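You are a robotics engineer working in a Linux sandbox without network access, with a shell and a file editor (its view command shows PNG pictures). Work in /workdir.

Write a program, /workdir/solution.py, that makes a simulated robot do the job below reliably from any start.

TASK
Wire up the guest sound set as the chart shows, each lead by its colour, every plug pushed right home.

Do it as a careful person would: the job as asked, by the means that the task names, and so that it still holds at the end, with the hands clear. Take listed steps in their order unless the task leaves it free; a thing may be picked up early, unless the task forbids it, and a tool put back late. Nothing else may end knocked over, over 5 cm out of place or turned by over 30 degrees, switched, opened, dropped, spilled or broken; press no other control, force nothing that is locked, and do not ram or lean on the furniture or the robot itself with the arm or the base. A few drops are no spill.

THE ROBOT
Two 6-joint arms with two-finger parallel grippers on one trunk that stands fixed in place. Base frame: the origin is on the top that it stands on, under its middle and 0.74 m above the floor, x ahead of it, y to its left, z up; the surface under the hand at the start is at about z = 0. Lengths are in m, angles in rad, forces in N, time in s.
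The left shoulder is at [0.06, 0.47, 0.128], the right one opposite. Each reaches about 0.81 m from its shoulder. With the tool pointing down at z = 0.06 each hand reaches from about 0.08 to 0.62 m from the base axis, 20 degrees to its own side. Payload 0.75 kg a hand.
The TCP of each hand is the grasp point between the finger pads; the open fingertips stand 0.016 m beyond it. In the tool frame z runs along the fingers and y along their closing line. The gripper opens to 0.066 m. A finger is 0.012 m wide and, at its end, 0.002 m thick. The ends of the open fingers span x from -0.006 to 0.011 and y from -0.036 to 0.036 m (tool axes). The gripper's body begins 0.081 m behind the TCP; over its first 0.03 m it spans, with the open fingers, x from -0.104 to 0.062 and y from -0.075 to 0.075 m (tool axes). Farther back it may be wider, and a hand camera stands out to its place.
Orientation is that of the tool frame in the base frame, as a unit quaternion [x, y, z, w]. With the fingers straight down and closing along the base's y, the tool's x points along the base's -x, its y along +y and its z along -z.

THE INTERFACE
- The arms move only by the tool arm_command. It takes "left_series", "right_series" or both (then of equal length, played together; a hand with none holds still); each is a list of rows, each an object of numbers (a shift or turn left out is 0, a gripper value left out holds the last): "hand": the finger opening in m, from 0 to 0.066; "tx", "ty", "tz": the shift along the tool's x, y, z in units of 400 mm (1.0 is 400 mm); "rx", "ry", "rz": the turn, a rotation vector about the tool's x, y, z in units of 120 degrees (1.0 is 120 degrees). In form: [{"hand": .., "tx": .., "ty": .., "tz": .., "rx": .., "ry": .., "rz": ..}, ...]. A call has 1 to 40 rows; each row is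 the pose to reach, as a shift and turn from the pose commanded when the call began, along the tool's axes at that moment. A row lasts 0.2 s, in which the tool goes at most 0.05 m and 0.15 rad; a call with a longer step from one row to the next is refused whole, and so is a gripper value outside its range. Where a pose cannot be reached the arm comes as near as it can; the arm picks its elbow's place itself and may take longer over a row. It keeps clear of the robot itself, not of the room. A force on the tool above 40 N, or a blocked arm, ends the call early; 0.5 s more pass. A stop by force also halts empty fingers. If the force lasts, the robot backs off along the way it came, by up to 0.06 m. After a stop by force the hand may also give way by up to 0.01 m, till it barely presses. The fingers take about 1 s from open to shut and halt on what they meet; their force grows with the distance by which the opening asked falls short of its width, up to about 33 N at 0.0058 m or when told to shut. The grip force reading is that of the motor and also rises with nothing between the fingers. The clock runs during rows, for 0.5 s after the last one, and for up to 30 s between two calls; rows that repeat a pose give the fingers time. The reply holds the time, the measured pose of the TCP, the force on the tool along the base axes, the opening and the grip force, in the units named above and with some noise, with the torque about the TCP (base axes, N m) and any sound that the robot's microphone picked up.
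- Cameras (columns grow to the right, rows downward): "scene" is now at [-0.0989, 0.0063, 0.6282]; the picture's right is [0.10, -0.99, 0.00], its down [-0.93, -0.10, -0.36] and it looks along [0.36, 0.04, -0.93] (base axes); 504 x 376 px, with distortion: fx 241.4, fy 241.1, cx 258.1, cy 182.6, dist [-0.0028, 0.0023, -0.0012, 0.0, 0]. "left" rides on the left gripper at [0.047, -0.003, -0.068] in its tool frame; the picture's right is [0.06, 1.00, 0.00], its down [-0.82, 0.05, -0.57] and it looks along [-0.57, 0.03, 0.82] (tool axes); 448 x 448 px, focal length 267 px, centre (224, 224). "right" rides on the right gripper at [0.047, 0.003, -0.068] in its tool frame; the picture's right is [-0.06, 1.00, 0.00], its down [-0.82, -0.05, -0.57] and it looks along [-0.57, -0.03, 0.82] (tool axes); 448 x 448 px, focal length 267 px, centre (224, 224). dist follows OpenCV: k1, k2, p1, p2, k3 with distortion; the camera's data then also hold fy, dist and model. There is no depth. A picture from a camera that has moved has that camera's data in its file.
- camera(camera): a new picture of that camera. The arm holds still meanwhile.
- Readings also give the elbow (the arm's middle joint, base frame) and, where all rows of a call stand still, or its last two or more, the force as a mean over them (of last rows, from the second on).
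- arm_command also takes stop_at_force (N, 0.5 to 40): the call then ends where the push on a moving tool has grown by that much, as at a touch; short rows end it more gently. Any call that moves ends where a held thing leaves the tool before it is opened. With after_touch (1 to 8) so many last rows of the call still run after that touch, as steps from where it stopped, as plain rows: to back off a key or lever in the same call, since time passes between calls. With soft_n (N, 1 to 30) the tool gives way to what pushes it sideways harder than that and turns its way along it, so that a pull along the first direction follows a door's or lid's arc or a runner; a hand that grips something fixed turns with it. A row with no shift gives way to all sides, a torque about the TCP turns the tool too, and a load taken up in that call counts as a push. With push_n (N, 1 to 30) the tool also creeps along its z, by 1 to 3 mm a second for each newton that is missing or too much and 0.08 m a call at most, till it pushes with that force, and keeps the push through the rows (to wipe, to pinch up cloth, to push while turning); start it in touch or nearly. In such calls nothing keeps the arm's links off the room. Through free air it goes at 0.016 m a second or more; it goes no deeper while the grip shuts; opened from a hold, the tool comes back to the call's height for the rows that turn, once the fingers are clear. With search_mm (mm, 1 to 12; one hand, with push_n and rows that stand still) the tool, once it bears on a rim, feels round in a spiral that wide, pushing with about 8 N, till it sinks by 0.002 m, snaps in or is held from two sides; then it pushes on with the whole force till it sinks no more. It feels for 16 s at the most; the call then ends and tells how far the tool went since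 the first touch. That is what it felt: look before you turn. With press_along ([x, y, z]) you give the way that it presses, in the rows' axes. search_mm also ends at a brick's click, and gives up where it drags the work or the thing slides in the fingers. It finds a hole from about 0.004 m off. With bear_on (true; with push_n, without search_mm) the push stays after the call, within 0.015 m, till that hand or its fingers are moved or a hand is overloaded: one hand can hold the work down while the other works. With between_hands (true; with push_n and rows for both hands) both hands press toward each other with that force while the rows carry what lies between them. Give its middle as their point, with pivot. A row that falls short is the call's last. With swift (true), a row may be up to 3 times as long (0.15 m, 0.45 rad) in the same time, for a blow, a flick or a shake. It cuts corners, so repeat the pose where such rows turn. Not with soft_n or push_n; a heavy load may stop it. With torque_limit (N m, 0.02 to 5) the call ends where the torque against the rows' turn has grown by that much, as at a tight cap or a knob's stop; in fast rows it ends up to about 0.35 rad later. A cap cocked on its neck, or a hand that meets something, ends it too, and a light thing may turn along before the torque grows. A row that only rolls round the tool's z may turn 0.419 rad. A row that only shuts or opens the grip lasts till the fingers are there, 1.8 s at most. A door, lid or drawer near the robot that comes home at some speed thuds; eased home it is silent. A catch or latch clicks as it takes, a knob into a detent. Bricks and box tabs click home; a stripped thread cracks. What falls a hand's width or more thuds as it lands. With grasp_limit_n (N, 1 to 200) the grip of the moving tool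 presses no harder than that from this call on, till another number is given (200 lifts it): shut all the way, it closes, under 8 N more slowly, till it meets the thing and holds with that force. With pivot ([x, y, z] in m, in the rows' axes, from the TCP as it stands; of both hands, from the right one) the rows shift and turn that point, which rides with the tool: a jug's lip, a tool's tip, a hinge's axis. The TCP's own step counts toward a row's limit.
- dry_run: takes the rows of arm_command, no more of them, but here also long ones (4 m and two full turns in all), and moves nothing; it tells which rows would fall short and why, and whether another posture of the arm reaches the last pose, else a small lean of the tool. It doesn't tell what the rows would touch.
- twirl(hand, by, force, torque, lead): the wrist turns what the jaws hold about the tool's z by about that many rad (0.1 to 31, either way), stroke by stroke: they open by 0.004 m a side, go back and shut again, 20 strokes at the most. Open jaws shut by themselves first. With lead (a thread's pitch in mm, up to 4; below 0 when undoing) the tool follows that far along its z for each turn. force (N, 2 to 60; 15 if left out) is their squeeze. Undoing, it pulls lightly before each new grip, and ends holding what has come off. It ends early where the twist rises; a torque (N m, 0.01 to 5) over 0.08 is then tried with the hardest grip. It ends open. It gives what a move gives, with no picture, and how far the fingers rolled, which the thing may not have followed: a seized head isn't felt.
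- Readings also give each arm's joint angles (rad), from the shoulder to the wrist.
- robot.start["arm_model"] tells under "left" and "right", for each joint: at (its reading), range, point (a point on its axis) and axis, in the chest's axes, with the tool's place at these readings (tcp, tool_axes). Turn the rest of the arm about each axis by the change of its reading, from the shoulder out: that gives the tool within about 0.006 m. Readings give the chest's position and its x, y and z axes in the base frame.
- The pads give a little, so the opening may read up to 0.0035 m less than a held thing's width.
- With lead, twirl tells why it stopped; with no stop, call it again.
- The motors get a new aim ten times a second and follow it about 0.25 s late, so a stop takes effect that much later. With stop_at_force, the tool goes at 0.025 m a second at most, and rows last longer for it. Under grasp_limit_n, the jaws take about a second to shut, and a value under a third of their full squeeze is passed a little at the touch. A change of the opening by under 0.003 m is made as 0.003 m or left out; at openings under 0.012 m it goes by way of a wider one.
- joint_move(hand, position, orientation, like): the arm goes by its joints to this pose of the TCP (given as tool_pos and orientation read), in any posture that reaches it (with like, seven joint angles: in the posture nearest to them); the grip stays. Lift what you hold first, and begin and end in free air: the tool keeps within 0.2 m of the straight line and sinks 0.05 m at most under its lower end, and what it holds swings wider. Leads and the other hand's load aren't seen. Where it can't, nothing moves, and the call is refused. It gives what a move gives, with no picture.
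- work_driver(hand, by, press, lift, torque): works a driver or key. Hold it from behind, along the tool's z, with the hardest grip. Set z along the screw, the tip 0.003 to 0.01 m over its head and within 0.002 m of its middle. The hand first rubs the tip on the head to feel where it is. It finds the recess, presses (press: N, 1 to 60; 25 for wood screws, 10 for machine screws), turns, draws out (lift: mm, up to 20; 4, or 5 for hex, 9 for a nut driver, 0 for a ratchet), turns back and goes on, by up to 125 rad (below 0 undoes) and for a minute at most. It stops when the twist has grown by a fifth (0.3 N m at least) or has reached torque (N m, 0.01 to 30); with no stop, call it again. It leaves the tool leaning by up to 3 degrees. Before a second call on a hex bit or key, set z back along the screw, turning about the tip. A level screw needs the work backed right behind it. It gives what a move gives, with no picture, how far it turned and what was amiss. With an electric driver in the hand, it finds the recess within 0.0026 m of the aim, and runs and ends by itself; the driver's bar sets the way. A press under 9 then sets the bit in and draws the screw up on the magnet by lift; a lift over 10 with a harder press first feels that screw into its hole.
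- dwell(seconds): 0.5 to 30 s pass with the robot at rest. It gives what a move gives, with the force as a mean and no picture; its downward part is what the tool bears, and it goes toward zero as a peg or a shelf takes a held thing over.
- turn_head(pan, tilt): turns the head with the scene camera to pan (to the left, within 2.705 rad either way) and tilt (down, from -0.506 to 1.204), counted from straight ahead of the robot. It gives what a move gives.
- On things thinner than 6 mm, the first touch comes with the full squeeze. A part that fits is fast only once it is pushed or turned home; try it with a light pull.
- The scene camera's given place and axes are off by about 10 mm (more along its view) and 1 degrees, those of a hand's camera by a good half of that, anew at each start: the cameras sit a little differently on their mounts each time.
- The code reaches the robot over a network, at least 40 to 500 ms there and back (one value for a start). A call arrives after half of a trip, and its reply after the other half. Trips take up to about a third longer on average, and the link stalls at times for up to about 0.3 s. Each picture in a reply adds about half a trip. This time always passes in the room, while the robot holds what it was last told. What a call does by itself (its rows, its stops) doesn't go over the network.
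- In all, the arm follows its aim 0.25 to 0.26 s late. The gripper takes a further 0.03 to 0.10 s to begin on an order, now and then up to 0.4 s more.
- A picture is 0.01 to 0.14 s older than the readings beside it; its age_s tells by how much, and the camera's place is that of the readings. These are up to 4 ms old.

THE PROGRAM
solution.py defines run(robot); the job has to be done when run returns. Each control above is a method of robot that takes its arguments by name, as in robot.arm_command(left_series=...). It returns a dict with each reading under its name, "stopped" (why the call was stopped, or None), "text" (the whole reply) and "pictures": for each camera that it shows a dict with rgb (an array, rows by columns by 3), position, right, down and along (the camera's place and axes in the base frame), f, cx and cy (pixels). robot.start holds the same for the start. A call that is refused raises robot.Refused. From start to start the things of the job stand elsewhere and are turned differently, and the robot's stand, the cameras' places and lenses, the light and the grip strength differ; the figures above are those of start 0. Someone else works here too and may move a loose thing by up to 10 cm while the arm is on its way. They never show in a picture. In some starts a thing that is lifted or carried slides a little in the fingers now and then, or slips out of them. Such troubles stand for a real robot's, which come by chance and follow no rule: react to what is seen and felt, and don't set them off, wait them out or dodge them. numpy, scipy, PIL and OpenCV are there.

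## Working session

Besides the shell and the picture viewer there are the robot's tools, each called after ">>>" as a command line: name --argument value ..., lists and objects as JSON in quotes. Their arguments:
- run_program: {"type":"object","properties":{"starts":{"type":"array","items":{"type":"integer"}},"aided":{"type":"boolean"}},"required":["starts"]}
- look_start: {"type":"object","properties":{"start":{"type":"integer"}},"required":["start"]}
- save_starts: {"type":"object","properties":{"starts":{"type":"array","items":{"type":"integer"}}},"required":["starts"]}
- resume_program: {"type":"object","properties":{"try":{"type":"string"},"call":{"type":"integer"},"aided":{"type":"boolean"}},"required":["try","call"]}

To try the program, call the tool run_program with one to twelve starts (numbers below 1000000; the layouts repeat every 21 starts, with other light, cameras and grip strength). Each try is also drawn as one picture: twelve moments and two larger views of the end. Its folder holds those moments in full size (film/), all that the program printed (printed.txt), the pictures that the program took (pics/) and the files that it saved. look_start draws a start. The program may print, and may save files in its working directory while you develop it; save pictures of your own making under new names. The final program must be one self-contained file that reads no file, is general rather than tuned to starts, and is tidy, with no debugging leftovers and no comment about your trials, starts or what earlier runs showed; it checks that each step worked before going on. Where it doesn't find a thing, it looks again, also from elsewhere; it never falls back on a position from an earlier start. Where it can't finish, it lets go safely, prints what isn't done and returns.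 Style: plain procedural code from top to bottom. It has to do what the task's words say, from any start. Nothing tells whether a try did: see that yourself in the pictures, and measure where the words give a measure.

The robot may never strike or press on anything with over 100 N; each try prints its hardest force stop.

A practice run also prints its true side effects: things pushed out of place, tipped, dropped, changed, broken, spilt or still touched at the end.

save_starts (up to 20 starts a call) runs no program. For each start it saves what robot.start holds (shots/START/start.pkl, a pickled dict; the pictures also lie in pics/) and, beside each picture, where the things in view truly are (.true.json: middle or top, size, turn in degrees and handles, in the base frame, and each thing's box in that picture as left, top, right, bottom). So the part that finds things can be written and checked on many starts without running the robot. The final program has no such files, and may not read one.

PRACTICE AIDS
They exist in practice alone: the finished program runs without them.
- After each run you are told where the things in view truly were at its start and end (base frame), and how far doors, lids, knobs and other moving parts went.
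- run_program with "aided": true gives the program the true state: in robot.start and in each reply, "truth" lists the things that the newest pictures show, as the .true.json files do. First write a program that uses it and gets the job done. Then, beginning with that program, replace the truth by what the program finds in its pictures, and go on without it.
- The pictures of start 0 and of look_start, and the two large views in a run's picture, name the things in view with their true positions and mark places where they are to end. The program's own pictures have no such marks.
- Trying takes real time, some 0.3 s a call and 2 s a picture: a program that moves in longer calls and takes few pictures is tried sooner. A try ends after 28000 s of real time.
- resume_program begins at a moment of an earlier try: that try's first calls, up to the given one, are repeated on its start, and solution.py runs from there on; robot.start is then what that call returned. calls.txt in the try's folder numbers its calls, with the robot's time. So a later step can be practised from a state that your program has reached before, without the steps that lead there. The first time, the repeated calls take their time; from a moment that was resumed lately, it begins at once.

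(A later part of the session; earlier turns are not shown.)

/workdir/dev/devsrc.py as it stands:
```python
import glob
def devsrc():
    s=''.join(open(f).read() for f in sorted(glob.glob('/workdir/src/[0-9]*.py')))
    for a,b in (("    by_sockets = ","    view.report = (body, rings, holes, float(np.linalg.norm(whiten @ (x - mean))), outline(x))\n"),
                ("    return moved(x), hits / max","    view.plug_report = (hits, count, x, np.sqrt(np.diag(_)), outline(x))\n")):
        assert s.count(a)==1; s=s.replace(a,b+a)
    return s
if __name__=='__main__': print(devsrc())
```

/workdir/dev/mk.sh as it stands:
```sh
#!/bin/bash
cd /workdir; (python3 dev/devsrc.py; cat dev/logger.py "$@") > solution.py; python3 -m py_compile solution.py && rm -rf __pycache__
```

```bash
cd /workdir; cat src/60_room.py src/70_boxes.py
```

```text
# ---------------------------------------------------------------- keeping clear

def block(low, high, pitch):
    steps = [np.linspace(a, b, int(np.ceil((b - a) / pitch)) + 1) for a, b in zip(low, high)]
    return np.stack(np.meshgrid(*steps), -1).reshape(-1, 3)


def hand_points(gap):
    """Points on the fingers, the gripper's body, its camera and the wrist, in the tool frame."""
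    depth = np.arange(0.0, 0.098, 0.004)[:, None]
    x = 0.0007 - 0.365 * depth + np.linspace(0, 1, 4) * (0.0103 + 0.565 * depth)
    fingers = [np.dstack(np.broadcast_arrays(x, side * (gap / 2 + 0.002 + 0.42 * depth), 0.016 - depth)).reshape(-1, 3)
               for side in (1, -1)]
    return np.vstack(fingers + [block((-0.104, -0.075, -0.111), (0.062, 0.075, -0.081), 0.03),
                                block((0.03, -0.025, -0.1), (0.075, 0.025, -0.05), 0.025),
                                block((-0.04, -0.04, -0.2), (0.04, 0.04, -0.12), 0.04)])


def plug_points(kind):
    return block((-BARREL, -kind.across[0], -kind.across[1]), (kind.pin, *kind.across), 0.02)


def arm_points(arm, gap):
    """Points on the hand and on the plug that it holds."""
    held = [] if arm.held is None else [plug_points(arm.job.kind) @ arm.held[1].T + arm.held[0]]
    return np.vstack([hand_points(gap)] + held)


def room(bot, points):
    """How far the nearest of these points stays from the boxes, the plugs in them, the pole and the arms' feet."""
    x, y, z = points.T
    least = min((np.hypot(x, y) - np.interp(z, [0.058, 0.062, 0.1, 0.11], [0.05, 0.04, 0.04, 0.026])).min(),
                (np.hypot(x - 0.06, np.abs(y) - 0.47) - np.interp(z, [0.02, 0.03], [0.105, 0.07])).min())
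    blocks = [(box_pose(bot.state[box.slots]), (front, -box.width / 2, -1.0), (BOX_DEPTH, box.width / 2, top))
              for box in bot.boxes.values() for front, top in ((0.0, box.height), (0.04, 0.08))]
    blocks += [(socket_pose(bot, job.box, job.y), (-0.05, -0.009, -1.0), (0.0, 0.009, 0.007)) for job in bot.jobs if job.inside]
    for (p, R), low, high in blocks:
        local = (points - p) @ R
        beyond = np.maximum(low - local, local - high)
        least = min(least, (np.linalg.norm(np.maximum(beyond, 0), axis=1) + np.minimum(beyond.max(1), 0)).min())
    return least


def elbow_in(arm, q, more=0.0):
    """The left upper arm must not swing far out to the side, where the wall is."""
    return arm.side < 0 or 0.3 * np.sin(-q[1]) * np.sin(q[0]) + 0.057 * abs(np.cos(q[0])) < ELBOW_ROOM + more


def posture(arm, pose):
    """Joint angles for a pose, or None."""
    away = heading_of(pose[0] - arm.point[0])
    roll = wrap(heading_of(pose[1][:, 1]) - np.pi / 2 - away)
    q = inverse(arm, *pose, np.array([-away * arm.side, 0.1, 1.8, 0.0, 1.2, roll * arm.side]))
    return q if q is not None and elbow_in(arm, q) else None


def room_at(bot, pose, points):
    return room(bot, pose[0] + points @ pose[1].T)


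def fits(bot, arm, pose, points, margin):
    return room_at(bot, pose, points) >= margin and posture(arm, pose) is not None


def passable(bot, arm, q, poses, points, margin):
    path = joint_path(arm, q, poses, 0.015)
    return path is not None and all((elbow_in(arm, step, 0.005) or not elbow_in(arm, q))
                                    and room_at(bot, forward(arm, step), points) >= margin for step in path)


def swung_up(arm, q, by):
    """The tool's pose when the shoulder alone lifts it, which is in reach even for an outstretched arm."""
    return forward(arm, q + np.eye(6)[1] * by / forward(arm, q)[2][2, 1])[:2]


def ways_out(bot, arm, q, points, height):
    """Joint angles in the open, at least this high, to which a straight way leads from q."""
    p, R = forward(arm, q)[:2]
    rise, found = max(0.0, height - p[2]), []
    margin = min(0.008, room_at(bot, (p, R), points) - 0.002)
    upright = tool_axes(heading_of(R[:, 1]) - np.pi / 2, -0.17)
    top, ahead, inward = p + rise * UP, level(0.0), level(-arm.side * np.pi / 2)
    for pose in ((top, R), (p - rise * R[:, 2], R), (top - 0.02 * ahead, R), (top, upright),
                 (top + 0.025 * unit(p * [1, 1, 0]), R), (top - 0.02 * ahead + 0.03 * inward, upright),
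                 (top + 0.04 * ahead + 0.04 * inward, upright), (top + 0.08 * inward, upright), swung_up(arm, q, rise)):
        if len(found) < 2 and room_at(bot, pose, points) >= 0.012 and passable(bot, arm, q, [pose], points, margin):
            found.append(joint_path(arm, q, [pose])[-1])
    return found


def find_route(bot, arm, goal, points, heights):
    """Poses that lead up, across and down to the goal with everything clear; or None."""
    start, end = true_joints(bot, arm), posture(arm, goal)
    for height in heights:
        for up in ways_out(bot, arm, start, points, height):
            for down in ways_out(bot, arm, end, points, height):
                first, last = forward(arm, up)[:2], forward(arm, down)[:2]
                middle = np.clip((first[0] + last[0]) / 2, [0.18, -0.25, height], [0.25, 0.25, height])
                neutral = [[(p, tool_axes(heading_of(p - arm.point[0]), 0.0))]
                           for p in (middle, np.array([0.2, 0.15 * arm.side, height]))]
                for via in [[], [(middle, first[1])], [(middle, last[1])]] + neutral:
                    if passable(bot, arm, up, via + [last], points, 0.01):
                        return [first] + via + [last, goal]
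    return None


def travel(bot, arm, goals, grip, margin=0.01):
    """Goes to the first of the goals that has room and a free way; returns it, or None. With no grip, it carries a plug."""
    points = arm_points(arm, arm.gap if grip is None else grip)
    for goal in goals:
        route = fits(bot, arm, goal, points, margin) and find_route(bot, arm, goal, points, TRAVEL_HEIGHTS[grip is None])
        if route:
            if not move(bot, arm, route, grip, wait=1):
                raise Trouble("the %s arm was stopped on its way" % arm.name)
            return goal
    return None


def park(bot, arm):
    goal = np.array([0.3, 0.42 * arm.side, 0.26]), tool_axes(0.0, 0.0)
    if np.linalg.norm(tool_pose(bot, arm)[0] - goal[0]) > 0.03 and travel(bot, arm, [goal], 0.04) is None:
        raise Trouble("the %s hand has no free way" % arm.name)


def leanings(tilts, leans):
    """Pairs of tilt and lean in radians; the earlier in their lists, the sooner."""
    pairs = sorted((i + j, j, tilt, side * lean) for i, tilt in enumerate(tilts) for j, lean in enumerate(leans)
                   for side in ((1, -1) if lean else (1,)))
    return [np.radians(pair[2:]) for pair in pairs]


# ---------------------------------------------------------------- the boxes

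def calibrate_hand(bot, arm):
    """Finds how the hand's camera sits on its mount, and its colour cast, over the bare table."""
    for x, y, heading in ((0.2, 0.22, -0.6), (0.22, 0.15, -1.2), (0.24, 0.28, -0.2)):
        travel(bot, arm, [(np.array([x, y * arm.side, 0.15]), tool_axes(heading * arm.side, -0.1))], 0.034)
        view = make_view(bot.robot.camera(camera=arm.name)["pictures"][arm.name])
        given = arm.R.T @ (view.p - arm.p), arm.R.T @ view.R
        arm.mount, arm.wood = fit_mount(view, given, arm.gap), table_colour(view)
        if arm.mount is not None:
            return
    arm.mount = given


def spot_boxes(bot):
    """The boxes' places as the head sees them, with both arms out of its way."""
    for arm in bot.arms.values():
        park(bot, arm)
    for pan, tilt in HEAD_POSES:
        bot.robot.turn_head(pan=pan, tilt=tilt)
        places = find_boxes(bot, scene_view(bot))
        if places is not None:
            return places
    raise Trouble("the five boxes are not to be seen")


def survey(bot, arm, box, y=0.0):
    """Measures a box with the empty hand's camera; if it is not where it was, the head looks for it first."""
    for back, up, again in ((0.05, 0.07, False), (0.07, 0.12, False), (0.07, 0.1, True), (0.09, 0.09, False)):
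        if again:
            set_box(bot, box, spot_boxes(bot)[box.name] + bot.scene_shift, [0.01, 0.01, 0.05])
        p, R = socket_pose(bot, box, y)
        poses = [(p + R @ [-back, -aside * arm.side, up + rise],
                  tool_axes(heading_of(R[:, 0]) + 7 * aside * arm.side, tilt, lean))
                 for rise in (0.0, 0.03) for aside in (0.0, 0.03, 0.06) for tilt, lean in leanings((8, 0, -7), (0, 10))]
        if travel(bot, arm, poses, 0.06) is not None:
            view = look(bot, arm)
            if see_box(bot, arm, view, box, 30000):
                return view
            loosen(bot, box.slots, [0.012, 0.012, 0.06])
    raise Trouble("the %s is not to be found" % box.name)


def push_box(bot, arm, box, aside, goal):
    """Pushes a box's front with the open fingertips, so far aside of its middle, toward a goal; then measures it anew."""
    (p, R), heading, gap = box_pose(bot.state[box.slots]), bot.state[box.slots][2], 0.045
    course, facing = np.clip([heading_of(goal - p), 0.0], heading - 0.45, heading + 0.45)
    way, offset, before = level(course), aside * R[:, 1], 0.012 + 0.03 * abs(heading - facing)
    axes = [tool_axes(facing, tilt, lean) for tilt, lean in leanings((26, 22), (0, 7, 14, 21))]
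    poses = [(p + offset - before * way + UP * (height + gap / 2 * abs(tool[2, 1])) - tool @ PAD, tool)
             for height in (0.024, 0.046) for tool in axes]
    if travel(bot, arm, poses, gap, 0.002) is not None:
        thrust(bot, arm, tool_pose(bot, arm), PAD, way, 0.008, before + (goal - p) @ way, box.push)
        end, tool = tool_pose(bot, arm)
        set_box(bot, box, [*(end + tool @ FINGER[1] - offset)[:2], facing], [0.004, 0.01, 0.07])
        shift(bot, arm, 0.012 * UP - 0.018 * level(facing))
        survey(bot, arm, box)


def seat(bot, arm, box):
    """Slides a box back against the rail, so that it stands firm when a plug is pushed in.

    One that was drawn out of the row first goes toward its place. If it ends askew, it is pushed again nearer to the
    corner that stands out.
    """
    if box.seated_at is not None and abs(bot.state[box.slots][1] - box.seated_at[1]) > 0.012:
        push_box(bot, arm, box, 0.0, box_pose(box.seated_at - [0.02, 0.0, 0.0])[0])
    for aside in (0.0, 0.01, 0.016):
        x, y, heading = bot.state[box.slots]
        if aside and abs(heading) < 0.07:
            break
        push_box(bot, arm, box, aside * np.sign(heading), np.array([x + 0.14, y, 0.0]))
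    box.seated_at = bot.state[box.slots]


def is_seated(bot, box):
    return box.seated_at is not None and np.all(np.abs(bot.state[box.slots] - box.seated_at) < [0.018, 0.03, 0.1])


def prepare(bot):
    """Finds the boxes, reads the chart, has each arm learn its camera and its own errors, and seats the boxes."""
    places = spot_boxes(bot)
    for name, box in bot.boxes.items():
        set_box(bot, box, places[name], [0.007, 0.008, 0.045])
    for axis in (12, 13):
        bot.cov[axis::3, axis::3] += 0.013 ** 2
    bot.jobs, bot.scene_shift = read_chart(bot), np.zeros(3)
    for arm, names in zip(bot.arms.values(), (("mic preamp", "audio interface", "jingle player"),
                                              ("headphone amp", "field recorder"))):
        calibrate_hand(bot, arm)
        for name in names:
            survey(bot, arm, bot.boxes[name])
            bot.scene_shift += (bot.state[bot.boxes[name].slots] - places[name]) * [1, 1, 0] / len(places)
        for name in names:
            seat(bot, arm, bot.boxes[name])
        park(bot, arm)
```

```bash
cd /workdir; cat src/80_pick.py
```

```text
# ---------------------------------------------------------------- taking a plug

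def tool_for(pose, held):
    """The tool's pose that puts a held plug at this pose."""
    R = pose[1] @ held[1].T
    return pose[0] - R @ held[0], R


def held_pose(bot, arm):
    p, R = tool_pose(bot, arm)
    return p + R @ arm.held[0], R @ arm.held[1]


def middle_of(pose):
    return pose[0] - BARREL / 2 * pose[1][:, 0]


def backed_off(pose, by):
    return pose[0] - by * pose[1][:, 2], pose[1]


def settle(bot, arm, pose):
    for _ in range(3):
        if not move(bot, arm, [pose], step=0.015):
            raise Trouble("the %s hand met something" % arm.name)
        if np.linalg.norm(tool_pose(bot, arm)[0] - pose[0]) < 0.0012 or arm.force[2] > 9:
            return


def seek(bot, arm, job, near):
    """Looks over the table, from one place after another, for a plug of the lead; takes the one nearest to a point."""
    front = box_pose(bot.state[bot.boxes["audio interface"].slots])[0]
    for k, (back, aside, heading) in enumerate(LOOKOUTS):
        poses = [(front + [-back + ahead, (aside - inward) * arm.side, 0.16], tool_axes(np.radians(heading * arm.side), -0.3))
                 for ahead in (0.0, 0.04) for inward in (0.0, 0.04)]
        if travel(bot, arm, poses, 0.066) is None:
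            continue
        view = bot.overview = look(bot, arm)
        found = find_plugs(bot, view, job.colour, job.kind, (0.0, view.p[1] - 0.3), (front[0], view.p[1] + 0.3))
        fitted = [fit_lying(view, job.colour, job.kind, pose, 0.003) for score, pose in found if score > (0.65 if k else 0.85)]
        if any(fitted):
            return min(filter(None, fitted), key=lambda pose: np.linalg.norm(middle_of(pose) - near))
    raise Trouble("no loose %s plug is to be seen" % job.colour)


def cords_round(view, job, pose):
    """Places round a lying plug, in its frame, at which another cord or plug shows, on the table or raised."""
    own = np.zeros(view.rgb.shape[:2], np.float32)
    for part in (plug_corners(pose, job.kind, 0.001), corners(pose, [-0.08, -0.004, -0.004], [-BARREL, 0.004, 0.002])):
        cover(view, own, (part - view.p) @ view.R)
    share = np.max([colour_share(view, colour) * (1 - own * (colour == job.colour)) for colour in COLOURS], axis=0)
    grid = table_grid((-0.07, -0.025), (0.04, 0.025), -job.kind.across[1], 0.001)
    seen = [sample(share, world_pixels(view, pose[0] + (grid + height * UP) @ pose[1].T)) for height in (0.003, 0.009)]
    return grid[np.max(seen, axis=0) > 0.6]


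def within(cords, back, front, aside):
    return cords[(cords[:, 0] > back) & (cords[:, 0] < front) & (np.abs(cords[:, 1]) < aside)]


def grasp_pose(pose, kind, grasp):
    """The tool's pose with its fingers astride a lying plug and their lowest corner a little above the table."""
    pitch = pose[1][2, 0] - np.clip(pose[1][2, 0], -0.09, 0.09)
    R = tool_axes(heading_of(pose[1][:, 0]) + grasp.turn, grasp.tilt + pitch * np.cos(grasp.turn), grasp.lean)
    drop = 0.005 * abs(R[2, 0]) + (grasp.gap / 2 + 0.002) * abs(R[2, 1])
    depth = (kind.across[1] - grasp.floor - drop) / -R[2, 2]
    return pose[0] + grasp.station * pose[1][:, 0] + depth * R[:, 2] - R @ PAD, R


def plan_grasp(bot, arm, kind, pose, cords, failed):
    """The plainest grasp that has room and pinches no cord. Only a firm one serves to plug in; the others, to move the plug."""
    grasps, crossed = [], len(within(cords, -0.045, kind.pin, 0.002)) > 8
    over_cords = 0.006 if kind.flat else kind.across[1] - 0.0012
    for station, spare in product((-0.019, -0.023, -0.015, -0.01, -0.005, -0.038, -0.046, -0.054), (0.014, 0.01, 0.006)):
        gap = spare + (2 * kind.across[0] if station > -BARREL else 0.006)
        fouled = len(within(cords, station - 0.009, station + 0.006, gap / 2 + 0.002))
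        for (tilt, floor), lean, back in product(((15, 0.0003), (22, 0.0003), (8, 0.0003), (3, over_cords), (-12, 0.0003)),
                                                 (0, 6, -6, 12, -12, 18, -18, 25, -25), (0, 1)):
            pinched = 0 if floor > 0.002 and not crossed else fouled
            pinched += 60 * sum(abs(station - old.station) < 0.006 and floor <= old.floor for old in failed)
            firm = -0.025 < station < -0.012 and tilt > 5 and not back and pinched < 10
            cost = (abs(station + 0.019) * 100 + (0.014 - spare) * (150 if lean == 0 else -50) + abs(lean) * 0.3
                    + abs(tilt - 15) * 0.15 + 4 * (not firm) + 8 * back + 1.5 * np.sqrt(pinched))
            holds_barrel, holds_cord = abs(lean) < 10 or not kind.flat, tilt > 10 and not back
            if holds_barrel if station > -BARREL else holds_cord:
                grasps.append((cost, SimpleNamespace(station=station, gap=gap, tilt=np.radians(tilt), lean=np.radians(lean),
                                                     floor=floor, turn=np.pi * back, firm=firm)))
    points = {gap: hand_points(gap) for gap in {grasp.gap for _, grasp in grasps}}
    for _, grasp in sorted(grasps, key=lambda pair: pair[0]):
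        goal = grasp_pose(pose, kind, grasp)
        if all(fits(bot, arm, backed_off(goal, by), points[grasp.gap], 0.003) for by in (0.0, 0.04)):
            return grasp
    raise Trouble("the fingers have no room round the plug")


def see_held(arm, view):
    """Measures how the plug lies in the fingers, and hides it from the search for the box."""
    kind, (eye, axes) = arm.job.kind, arm.mount
    near, hidden = (axes.T @ (arm.held[0] - eye), axes.T @ arm.held[1]), finger_mask(view, arm.mount, arm.gap, 1)
    for spread in ([0.02, 0.06, 0.03, 0.002, 0.001, 0.002], [0.04, 0.2, 0.06, 0.007, 0.001, 0.004]):
        (t, R), share = fit_plug(view, arm.job.colour, kind, near, np.array(spread), hidden)
        if share > 0.85:
            break
    if share < 0.6 or arm.gap < EMPTY_GAP:
        raise Trouble("the %s plug is not in the fingers" % arm.job.colour)
    arm.held = eye + axes @ t, axes @ R
    cover(view, view.hidden, plug_corners((t, R), kind, 0.002))
    cover(view, view.hidden, corners((t, R), np.r_[0.0, np.negative(kind.hole)], np.r_[kind.pin + 0.0005, kind.hole]))


def pad_on_plug(arm):
    return arm.held[1].T @ (PAD - arm.held[0])


def holds_well(arm, slack=0.0):
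    """Whether the pads lie squarely on the barrel's rear half, so that the plug can be pushed home."""
    station, _, height = pad_on_plug(arm)
    tilt, ahead = np.arcsin(arm.held[1][2, 0]), arm.held[1][0, 0] < 0
    return (ahead and -0.028 - slack < station < -0.0115 + slack and height < -0.0018 + slack + arm.job.slack
            and 0.08 - 30 * slack < tilt < 0.5 + 30 * slack and arm.gap < 2 * arm.job.kind.across[0] + 0.001)


def close_on(bot, arm, job, pose, force=200):
    """Shuts the fingers on a plug that lies at this pose between them."""
    p, R = tool_pose(bot, arm)
    along = unit(R.T @ pose[1][:, 0] * [1, 0, 1])
    side = np.array([0.0, -np.sign(along[0]), 0.0])
    arm.job, arm.held = job, (R.T @ (pose[0] - p) * [1, 0, 1], np.column_stack([along, side, np.cross(along, side)]))
    set_grip(bot, arm, 0.0, force)
    if arm.gap < EMPTY_GAP:
        raise Trouble("the fingers missed the %s plug" % job.colour)


def let_go(bot, arm):
    """Opens the fingers a little and draws them up off the plug."""
    set_grip(bot, arm, min(0.066, max(arm.gap, 0.012) + 0.009))
    arm.held = arm.job = None
    q, above = true_joints(bot, arm), backed_off(tool_pose(bot, arm), 0.022)
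    move(bot, arm, [above if joint_path(arm, q, [above], 0.012) else swung_up(arm, q, 0.022)], step=0.012)


def lift(bot, arm, pose, station, cords):
    """Lifts the plug off the table; from under a cord it is first drawn out lengthwise."""
    (p, R), kind = tool_pose(bot, arm), arm.job.kind
    ways, over = [[backed_off((p, R), 0.025)]], within(cords, -BARREL - RELIEF, kind.pin, 0.002)[:, 0]
    if len(over) > 8:
        length = over.min() - kind.pin - 0.015 if over.mean() > station else over.max() + BARREL + RELIEF + 0.01
        free = p + 0.002 * UP + length * level(heading_of(pose[1][:, 0])), R
        ways.insert(0, [(p + 0.002 * UP, R), free, backed_off(free, 0.025)])
    way = next((way for way in ways if passable(bot, arm, true_joints(bot, arm), way, arm_points(arm, arm.gap), 0.0)), ways[-1])
    if not move(bot, arm, way, step=0.012):
        raise Trouble("the %s plug did not come up" % arm.job.colour)


def grab(bot, arm, job, pose):
    """Steers the fingers down round a lying plug, shuts them and lifts it; tells whether it is fit to be plugged in.

    Where the fingers catch a cord along with the plug, they let go again. A grasp counts as failed till the plug is up.
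    """
    cords, grasp = np.zeros((0, 3)), None
    for height, slip in ((0.04, 0.004), (0.012, 0.002)):
        last, grasp = grasp, plan_grasp(bot, arm, job.kind, pose, cords, job.failed)
        goal = grasp_pose(pose, job.kind, grasp)
        if last is None or last.turn != grasp.turn:
            if travel(bot, arm, [backed_off(goal, 0.04)], grasp.gap, 0.003) is None:
                raise Trouble("the %s hand has no free way to the %s plug" % (arm.name, job.colour))
        if last is not None:
            move(bot, arm, [backed_off(goal, by) for by in (0.03, height)], max(grasp.gap, 0.018))
        view = look(bot, arm)
        pose = fit_lying(view, job.colour, job.kind, pose, slip)
        if pose is None or pose[0][2] > 0.75 * SOCKET_HEIGHT:
            raise Trouble("no loose %s plug lies where one was seen" % job.colour)
        if last is None:
            cords = cords_round(view, job, pose)
    if grasp.gap < 0.018:
        set_grip(bot, arm, grasp.gap)
    job.failed.append(grasp)
    settle(bot, arm, grasp_pose(pose, job.kind, grasp))
    close_on(bot, arm, job, pose, 200 if grasp.firm else 12)
    if arm.gap > (2 * job.kind.across[0] - 0.0001 if grasp.station > -BARREL else 0.0085) and len(job.failed) < 3:
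        let_go(bot, arm)
        return False
    lift(bot, arm, pose, grasp.station, cords)
    job.failed.clear()
    if not grasp.firm:
        return False
    see_held(arm, look(bot, arm))
    if holds_well(arm):
        return True
    job.slack = min(0.003, job.slack + 0.001)
    return False


def clear_spots(bot, arm, kind, near):
    """Poses for a plug on the bare table, well off the boxes, the best first.

    A good one is bare and near, has not been tried, and leaves a plugged-in cord slack, should the fingers be in its loop.
    """
    view = bot.overview
    taken = np.maximum(np.max([colour_share(view, colour) for colour in COLOURS], axis=0), 0.05 * view.hidden)
    front = min(bot.state[box.slots][0] for box in bot.boxes.values())
    centres = table_grid((0.12, near[0][1] - 0.15), (front - 0.06, near[0][1] + 0.15), 0.003, 0.015).reshape(-1, 3)
    anchors = [socket_pose(bot, job.box, job.y)[0] for job in bot.jobs
               if job.inside and job.arm is arm and job.colour != arm.job.colour]
    tried = sum(np.exp(-((centres - place) ** 2).sum(1) / 0.06 ** 2) for place in arm.job.laid)
    zone, spots = block((-0.045, -0.022, 0.0), (kind.pin, 0.022, 0.0), 0.003), []
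    for heading in np.radians([0, -45, -90]) * arm.side:
        uv = world_pixels(view, centres[:, None] + zone @ turn(UP * heading).T)
        span = sum(np.linalg.norm(centres - BARREL * level(heading) - anchor, axis=1) for anchor in anchors)
        cost = (30 * np.where(in_picture(view, uv), sample(taken, uv), 0.05).mean(1)
                + 8 * np.linalg.norm(centres - near[0], axis=1) + 0.4 * abs(wrap(heading - heading_of(near[1][:, 0])))
                + tried + 50 * np.maximum(0, span - SLACK_CORD))
        spots += [(price, centre, heading) for price, centre in zip(cost, centres)]
    spots.sort(key=lambda spot: spot[0])
    return [(centre * [1, 1, 0] + kind.across[1] * UP, turn(UP * heading)) for _, centre, heading in spots[:150]]


def put_down(bot, arm, near=None):
    """Lays the held plug on a bare part of the table, near a pose or its own, and lets go; returns its place there."""
    kind, points = arm.job.kind, hand_points(0.035)

    def over(spot):
        p, R = tool_for(spot, arm.held)
        heading = heading_of(R[:, 1]) - np.pi / 2
        tilt = np.arcsin(R[:, 2] @ level(heading))
        kept = np.clip(tilt, -0.2, 0.45)
        return p + (0.012 + 0.04 * abs(tilt - kept)) * UP, tool_axes(heading, kept)

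    goals = (goal for goal in map(over, clear_spots(bot, arm, kind, near or held_pose(bot, arm)))
             if all(fits(bot, arm, backed_off(goal, by), points, 0.012) for by in (0.0, 0.025)))
    travel(bot, arm, goals, None, 0.004)
    p, R = tool_pose(bot, arm)
    lowest = min(((plug_points(kind) @ arm.held[1].T + arm.held[0]) @ R.T)[:, 2].min(), (FINGER @ R.T)[:, 2].min())
    shift(bot, arm, UP * (0.001 - lowest - p[2]), step=0.01, stop_at_force=12.0)
    place = held_pose(bot, arm)[0]
    arm.job.laid.append(place)
    let_go(bot, arm)
    return place


def clear_way(bot, arm, job):
    """Moves outward a loose plug of another lead that lies before the socket, where this lead's cord would come down on it.

    It is tried once for each socket. Tells whether there was such a plug.
    """
    p = socket_pose(bot, job.box, job.y)[0]
    others = [other for other in bot.jobs if other.arm is arm and other.colour != job.colour and not other.inside]
    if job.cleared or not others:
        return False
    job.cleared, other = True, others[0]
    for score, pose in find_plugs(bot, bot.overview, other.colour, other.kind, p[:2] - [0.15, 0.03], p[:2] + [0.0, 0.03]):
        if score > 0.85 and np.all(np.abs(middle_of(pose) - p) < [0.15, 0.035, 0.05]):
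            grab(bot, arm, other, pose)
            if arm.held is not None:
                put_down(bot, arm, (p + [-0.17, 0.09 * arm.side, -p[2]], pose[1]))
            return True
    return False


def take(bot, arm, job):
    """Ends with a plug of the job's lead held well; one that cannot be taken so is first moved to a better place.

    A cord that is moved may draw a small box along, so such boxes are measured anew.
    """
    near = np.array([2.0, 0.0, 0.0])
    for k in range(6):
        for other in bot.jobs:
            if other.inside and other.arm is arm and len(other.box.sockets) == 1 and (k or other.colour == job.colour):
                survey(bot, arm, other.box)
        pose = seek(bot, arm, job, near)
        if clear_way(bot, arm, job):
            continue
        if grab(bot, arm, job, pose):
            return
        near = pose[0] if arm.held is None else put_down(bot, arm)
    raise Trouble("the %s plug cannot be taken squarely" % job.colour)
```

```bash
cd /workdir; cat src/85_insert.py src/90_job.py; cat runs/052_start930016/printed.txt; cut -c1-160 runs/052_start930016/dbg.txt | tail -60
```

```text
# ---------------------------------------------------------------- plugging in

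def held_tip(arm):
    return arm.held[0] + arm.job.kind.pin * arm.held[1][:, 0]


def tool_at(bot, arm, job, depth):
    """The tool's pose that puts the held plug's tip this deep into its socket. A very small turn is not worth making."""
    (p, R), axes = socket_pose(bot, job.box, job.y), tool_pose(bot, arm)[1]
    wanted = R @ turn([job.roll, 0.0, 0.0]) @ arm.held[1].T
    axes = axes if np.linalg.norm(turn_of(wanted @ axes.T)) < 0.014 else wanted
    return p + depth * R[:, 0] - axes @ held_tip(arm), axes


def tip_of(bot, arm, job):
    """Where the held plug's tip is in its socket's frame."""
    (p, R), (socket, axes) = tool_pose(bot, arm), socket_pose(bot, job.box, job.y)
    return axes.T @ (p + R @ held_tip(arm) - socket)


def cord_on_pin(arm, view):
    """Whether a cord hangs across the held plug's pin, where it would be pinched against the box."""
    kind, (eye, axes), barrel = arm.job.kind, arm.mount, np.zeros_like(view.hidden)
    t, R = axes.T @ (arm.held[0] - eye), axes.T @ arm.held[1]
    cover(view, barrel, plug_corners((t, R), kind, 0.0003))
    ridge = pixels(view, t + kind.hole[1] * R[:, 2] + np.arange(0.0, kind.pin + 0.0021, 0.001)[None, :, None] * R[:, 0])
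    coloured = np.max([sample(colour_share(view, colour), ridge) for colour in COLOURS], axis=0)
    return coloured[sample(barrel, ridge) < 0.01].sum() > 1.3


def watch(bot, arm, job):
    """Measures plug and socket in one picture."""
    view = look(bot, arm)
    see_held(arm, view)
    if cord_on_pin(arm, view):
        raise Trouble("a cord hangs on the %s plug's pin" % job.colour)
    if not see_box(bot, arm, view, job.box):
        loosen(bot, job.box.slots, [0.01, 0.01, 0.05])
        if not see_box(bot, arm, view, job.box, 30000):
            raise Trouble("the %s is not where it was" % job.box.name)


def bring(bot, arm, job):
    """Carries the plug to just before its socket; rolls it about its axis if the arm needs the room or the reach."""
    points, rolls = hand_points(arm.gap + 0.009), (0,) if job.kind.flat else (0, 8, -8, 16, -16, 24, -24)
    for bend, job.roll in product((ELBOW_BEND, 0.0), np.radians(rolls)):
        home = tool_at(bot, arm, job, job.kind.pin)
        if fits(bot, arm, home, points, 0.002) and posture(arm, home)[2] > bend:
            if travel(bot, arm, [tool_at(bot, arm, job, -0.025)], None, 0.004) is not None:
                break
    else:
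        raise Trouble("the %s plug has no free way to the %s" % (job.colour, job.box.name))
    watch(bot, arm, job)
    if not is_seated(bot, job.box):
        raise Trouble("the %s has been moved" % job.box.name)


def step_to(bot, arm, job, depth):
    move(bot, arm, [tool_at(bot, arm, job, depth)], step=0.012)


def steer(bot, arm, job):
    """Brings the tip onto the socket's mouth. It always goes forward, since joints that turn back land less exactly."""
    for k in range(12):
        if not holds_well(arm, 0.0012):
            raise Trouble("the %s plug has slid in the fingers" % job.colour)
        depth = tip_of(bot, arm, job)[0]
        if depth > -0.0015:
            step_to(bot, arm, job, -0.014)
            depth = tip_of(bot, arm, job)[0]
        step_to(bot, arm, job, depth + max(0.0012, -0.5 * depth - 0.0005))
        watch(bot, arm, job)
        tip = tip_of(bot, arm, job)
        if tip[0] > -0.006 and np.hypot(*tip[1:]) < 0.0007 + 0.00015 * k:
            return
    raise Trouble("the %s plug does not come onto its socket" % job.colour)


def push_in(bot, arm, job, most, mouth):
    """Pushes the held plug along its socket's axis; tells whether it snapped home."""
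    way = socket_pose(bot, job.box, job.y)[1][:, 0]
    far = job.kind.pin + min(0.005, -0.01 - pad_on_plug(arm)[0])
    return thrust(bot, arm, tool_at(bot, arm, job, 0.0), held_tip(arm), way, 0.0025, far, most, mouth)


def insert(bot, arm, job):
    """Plugs the held plug in, as far as the grip on its barrel can push it, and lets go."""
    bring(bot, arm, job)
    for _ in range(4):
        steer(bot, arm, job)
        for _ in range(3):
            job.inside = True
            if push_in(bot, arm, job, 24, MOUTH):
                return let_go(bot, arm)
            view = look(bot, arm)
            see_held(arm, view)
            see_box(bot, arm, view, job.box)
            depth = tip_of(bot, arm, job)[0]
            job.inside = depth > MOUTH
            if not job.inside or not holds_well(arm):
                break
        if depth > 0.5 * job.kind.pin:
            return let_go(bot, arm)
        step_to(bot, arm, job, -0.012)
        job.inside = False
        watch(bot, arm, job)
    raise Trouble("the %s plug does not enter the %s" % (job.colour, job.box.name))


def look_closer(bot, arm, job):
    """Corrects the place of a plug in its socket across the line of sight; its distance does not show well enough."""
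    view = look(bot, arm)
    see_box(bot, arm, view, job.box)
    near = view.R.T @ (job.pose[0] - view.p), view.R.T @ job.pose[1]
    seen, share = fit_plug(view, job.colour, job.kind, near, np.array([0.02, 0.03, 0.03, 0.003, 0.002, 0.002]), view.hidden)
    if share < 0.6:
        raise Trouble("the %s plug is not under the fingers" % job.colour)
    miss, sight = middle_of(seen) - middle_of(near), unit(middle_of(seen))
    job.pose = job.pose[0] + view.R @ (miss - (miss @ sight) * sight), job.pose[1]


def behind_barrel(pose, axes):
    """The tool's pose, with these axes, that has the fingers astride a plug's strain relief."""
    return pose[0] - (BARREL + RELIEF) * pose[1][:, 0] + 0.0065 * axes[:, 2] - axes @ PAD, axes


def shove(bot, arm, job):
    """Pushes home a plug that stands out: shut on the strain relief, the fingers bear on the barrel's back."""
    way = socket_pose(bot, job.box, job.y)[1][:, 0]
    goals = [behind_barrel(job.pose, tool_axes(heading_of(way), *angles)) for angles in leanings((20, 26), (0, 8, 16, 24))]
    ends = (backed_off(goal, 0.015) for goal in goals if posture(arm, (goal[0] + job.out * way, goal[1])) is not None)
    above = travel(bot, arm, ends, 0.02, 0.002)
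    if above is None:
        raise Trouble("the %s hand has no free way to the %s" % (arm.name, job.box.name))
    look_closer(bot, arm, job)
    settle(bot, arm, behind_barrel(job.pose, above[1]))
    close_on(bot, arm, job, job.pose)
    job.roll = turn_of(socket_pose(bot, job.box, job.y)[1].T @ held_pose(bot, arm)[1])[0]
    push_in(bot, arm, job, 30, -np.inf)
    job.shoves += 1
    let_go(bot, arm)


def inspect(bot, arm, job):
    """Looks at a socket and notes whether its plug is in it, and how far that still stands out."""
    view = survey(bot, arm, job.box, job.y)
    p, R = socket_pose(bot, job.box, job.y)
    for out, spread in ((0.002, [0.02, 0.02, 0.02, 0.004, 0.0005, 0.0003]),
                        (job.kind.pin / 2, [0.05, 0.06, 0.05, 0.3 * job.kind.pin, 0.001, 0.001])):
        near = view.R.T @ (p - out * R[:, 0] - view.p), view.R.T @ R
        (t, axes), share = fit_plug(view, job.colour, job.kind, near, np.array(spread), view.hidden)
        if share > 0.85:
            break
    job.pose = view.p + view.R @ t, view.R @ axes
    job.inside, job.out = share > 0.6, (p - job.pose[0]) @ R[:, 0]
    job.home = job.inside and job.out < job.kind.home + 0.0003 * min(2, job.shoves)


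# ---------------------------------------------------------------- the job

def connect(bot, job):
    """Does whatever one socket still needs, and ends with a look at it."""
    arm = job.arm
    for other in bot.arms.values():
        if other is not arm:
            park(bot, other)
    if arm.mount is None:
        calibrate_hand(bot, arm)
    inspect(bot, arm, job)
    if not is_seated(bot, job.box):
        seat(bot, arm, job.box)
        inspect(bot, arm, job)
    if not job.inside:
        take(bot, arm, job)
        insert(bot, arm, job)
        inspect(bot, arm, job)
    if job.inside and not job.home:
        shove(bot, arm, job)
        inspect(bot, arm, job)
        if job.inside and not job.home:
            # The arm on the socket's own side can push harder.
            job.arm = bot.arms["left" if job.pose[0][1] > 0 else "right"]


def recover(bot, arm):
    """Frees a hand after a failed step: a plug that is partly in stays there, any other is laid on the table."""
    arm.aim = arm.q + np.clip(arm.aim - arm.q, -arm.band, arm.band)
    holding = arm.held is not None and arm.gap > EMPTY_GAP and not arm.job.inside
    if not (holding and attempt(bot, put_down, arm)):
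        attempt(bot, let_go, arm)


def attempt(bot, step, *arguments):
    """Runs a step and tells whether it went through."""
    try:
        step(bot, *arguments)
    except (Trouble, bot.robot.Refused) as trouble:
        bot.trouble = str(trouble)
        return False
    return True


def run(robot):
    bot = new_bot(robot)
    for _ in range(3):
        if attempt(bot, prepare):
            break
        for arm in bot.arms.values():
            recover(bot, arm)
    # The rounds go on till one finds every plug home without having pushed anything.
    for _ in range(5):
        bot.pushed = False
        for job in bot.jobs:
            for _ in range(3):
                if not attempt(bot, connect, job):
                    recover(bot, job.arm)
                elif job.home:
                    break
        if not bot.pushed and all(job.home for job in bot.jobs):
            break
    for arm in bot.arms.values():
        if not attempt(bot, park, arm):
            recover(bot, arm)
            attempt(bot, park, arm)
    if not bot.jobs:
        print("Not done: nothing is wired, since %s." % bot.trouble)
    for job in bot.jobs:
        if not job.home:
            print("Not done: the %s plug is not home in the %s's %s socket." % (job.colour, job.box.name, job.label))
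[334]   grasp firm st -23 gap 26 tilt 15 lean 0 floor 0.3 turn 0 cords 451
[336]   lying [257.7 153.5   4.9] h-29 p2 (59, 64)
[337]   settled [ 1.5 -0.4  5.6] [-3.1  4.2 11.8]
[338]   closed st -20.2 dep -1.2 tilt 13.9 yaw 0.0 roll 0.0 gap 15.0
[340]   HELD PINCH let go False
[342] see_box jingle player True ((62, 63), (10, 16), (0, 0)) 0.2 [326.7 341.2   1.1]
[344] see_box mic preamp True ((55, 61), (16, 16), (0, 0)) 0.8 [330.6 211.4   0.9]
[346]  find [('0.95', '[267.  159.6   5.9] h-30 p0'), ('0.70', '[285.4 350.6   5.9] h7 p0'), ('0.69', '[191.  344.1   5.9] h-180 p0'), ('0.68', '[160.  331.2   
[346]   lying [267.2 157.2   3.9] h-32 p-1 (63, 66)
[346] SEEK yellow audio interface [267.2 157.2   3.9] h-32 p-1
[346]   grasp firm st -15 gap 26 tilt 15 lean 0 floor 0.3 turn 0 cords 0
[348]   lying [263.2 156.6   5.7] h-32 p1 (61, 66)
[348]   grasp MOVE st -38 gap 20 tilt 15 lean 0 floor 0.3 turn 0 cords 408
[350]   lying [262.8 156.7   5.2] h-32 p2 (53, 63)
[352]   settled [-0.8  0.3  1.4] [-5.1  6.  18.7]
[353]   closed st -37.8 dep 2.9 tilt 13.1 yaw 0.0 roll 0.0 gap 6.2
[354]   HELD st -37.8 dep 2.9 tilt 13.1 yaw 0.0 roll 0.0 gap 6.2 False
[358] PUT DOWN [179.  105.    7.6]
[360] see_box jingle player True ((64, 64), (10, 17), (0, 0)) 0.3 [326.8 341.2   1.1]
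[362] see_box mic preamp True ((56, 62), (16, 16), (0, 0)) 0.8 [330.6 211.3   0.9]
[364]  find [('1.12', '[185.1 105.3   5.9] h-45 p0'), ('0.70', '[192.5 343.9   5.9] h-180 p0'), ('0.69', '[140.1 146.    5.9] h142 p0'), ('0.68', '[ 54.8 332.3 
[364]   lying [183.4 103.6   5. ] h-47 p-0 (66, 66)
[364] SEEK yellow audio interface [183.4 103.6   5. ] h-47 p-0
[364]   grasp firm st -19 gap 26 tilt 15 lean 0 floor 0.3 turn 0 cords 0
[366]   lying [180.2 105.2   6.5] h-47 p1 (67, 67)
[366]   grasp firm st -19 gap 26 tilt 15 lean 0 floor 0.3 turn 0 cords 112
[368]   lying [179.6 105.4   6.7] h-47 p1 (67, 67)
[371]   settled [0.1 0.1 0.9] [0.4 0.9 6.9]
[372]   closed st -17.8 dep 3.5 tilt 14.3 yaw 0.0 roll 0.0 gap 10.6
[374]   HELD st -17.5 dep 5.6 tilt 16.5 yaw 0.8 roll 0.0 gap 10.6 True
[376]   watch tip [-24.3   0.   -0.3] [ 0.2 -0.1 -0.3] st -17.5 dep 5.7 tilt 16.3 yaw 0.5 roll 0.0 gap 10.6 (32, 32) ((14, 20), (23, 31), (14, 17)) F [ 0.5 -1.8
[378]   watch tip [-14.4   1.   -0.9] [ 0.5  0.2 -0.3] st -17.4 dep 5.8 tilt 16.4 yaw 0.4 roll 0.0 gap 10.6 (32, 32) ((15, 20), (19, 19), (12, 12)) F [-2.1  4.7
[380]   watch tip [-7.3 -0.6  0.1] [ 0.6 -0.1 -0.3] st -17.6 dep 5.6 tilt 16.0 yaw 0.4 roll 0.0 gap 10.6 (32, 32) ((15, 19), (13, 13), (9, 9)) F [-2.8  5.4  1. 
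[382]   watch tip [-3.8 -0.8 -0.2] [ 0.4  0.2 -0.2] st -17.4 dep 5.7 tilt 16.5 yaw 0.5 roll 0.0 gap 10.6 (32, 32) ((15, 19), (10, 10), (6, 6)) F [-2.6  4.   0.9
[383]     push 0 tip [-2.   0.3 -0.6] pad [ 0.4 -0.4] rot [ 0.5  0.3 -0.1] F [-1.7  2.3 -0.6]
[384]     push 1 tip [ 0.7  1.5 -0.3] pad [ 1.7 -0.2] rot [ 0.6  0.2 -0.4] F [-3.9  5.2  1. ]
[385]     push 1 tip [ 2.1  0.9 -0.1] pad [1.2 0. ] rot [ 0.6  0.3 -0.5] F [-3.3  4.  -1.3]
[386]     push 2 tip [ 3.   0.4 -1. ] pad [ 0.8 -0.6] rot [ 0.6  0.6 -0.7] F [-6.5  6.3 -0.2]
[387]     push 4 tip [5.1 0.  0.1] pad [0.3 0.2] rot [ 0.5  0.3 -0.5] F [-8.2  5.4 -0.1]
[388]     push 4 tip [ 8.2  0.4 -0.3] pad [ 0.7 -0.1] rot [ 0.6  0.3 -0.5] F [-9.2  7.5  0.2]
[389]     push 4 tip [ 8.3  0.2 -0.9] pad [ 0.6 -0.7] rot [ 0.6  0.3 -0.6] F [-9.3  7.4  1.4]
[390]     push 6 tip [ 8.6  0.3 -0.9] pad [ 0.9 -0.7] rot [ 0.8  0.3 -1. ] F [-10.9   5.3   1. ]
[391]     push 9 tip [ 9.7  0.5 -0.3] pad [ 1.  -0.1] rot [ 0.8  0.3 -0.8] F [-15.2   8.   -0.1]
[392]     push 11 tip [10.   0.5 -0.6] pad [ 0.9 -0.4] rot [ 0.9  0.3 -0.8] F [-17.2   7.8   0.4]
[393] HEARD snap
[393]     push 13 tip [14.3  0.3 -0.5] pad [ 0.7 -0.5] rot [ 0.9  0.  -0.7] F [-17.5   5.8  -2.4]
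[394]     push 12 tip [14.1  0.5 -0.5] pad [ 1.1 -0.5] rot [ 1.1  0.1 -1. ] F [-18.7   7.6  -1.1]
[395]     back [ 1.6 -3.8  1.6] [0. 0. 1. 0. 0. 0.]
[395]   relaxed [ 1.6 -3.8  1.6] [0. 0. 1. 0. 0. 0.] [315.9 107.7  41.5]
[395]   THRUST True
[399] see_box audio interface True ((59, 67), (38, 38), (7, 7)) 1.3 [333.5  22.3   1. ]
[399] INSPECT yellow audio interface True out -0.3 (67, 67) [] []
[401] see_box jingle player True ((63, 63), (9, 17), (0, 0)) 0.5 [326.9 341.2   1.1]
[401] INSPECT yellow jingle player True out -0.5 (67, 67) [] []
[403] see_box mic preamp True ((55, 63), (16, 16), (0, 0)) 0.7 [330.6 211.3   0.9]
[403] INSPECT red mic preamp True out -0.1 (64, 64) [] []
[405] see_box audio interface True ((54, 64), (41, 41), (10, 10)) 0.4 [333.5  22.3   1.1]
[405] INSPECT red audio interface True out -0.1 (64, 64) [] []
[407] see_box audio interface True ((56, 64), (43, 43), (12, 12)) 0.8 [333.5  22.3   1. ]
[407] INSPECT yellow audio interface True out -0.3 (67, 67) [] []
```

```bash
cd /workdir; cat dev/full.py; dev/mk.sh dev/full.py; wc -l solution.py
```

```text
_run=run
def run(robot):
    robot=Spy(robot)
    try: _run(robot); robot.camera(camera='scene')
    except Exception: dbg('CRASH',traceback.format_exc()); raise
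    finally: dump()
1721 solution.py
```

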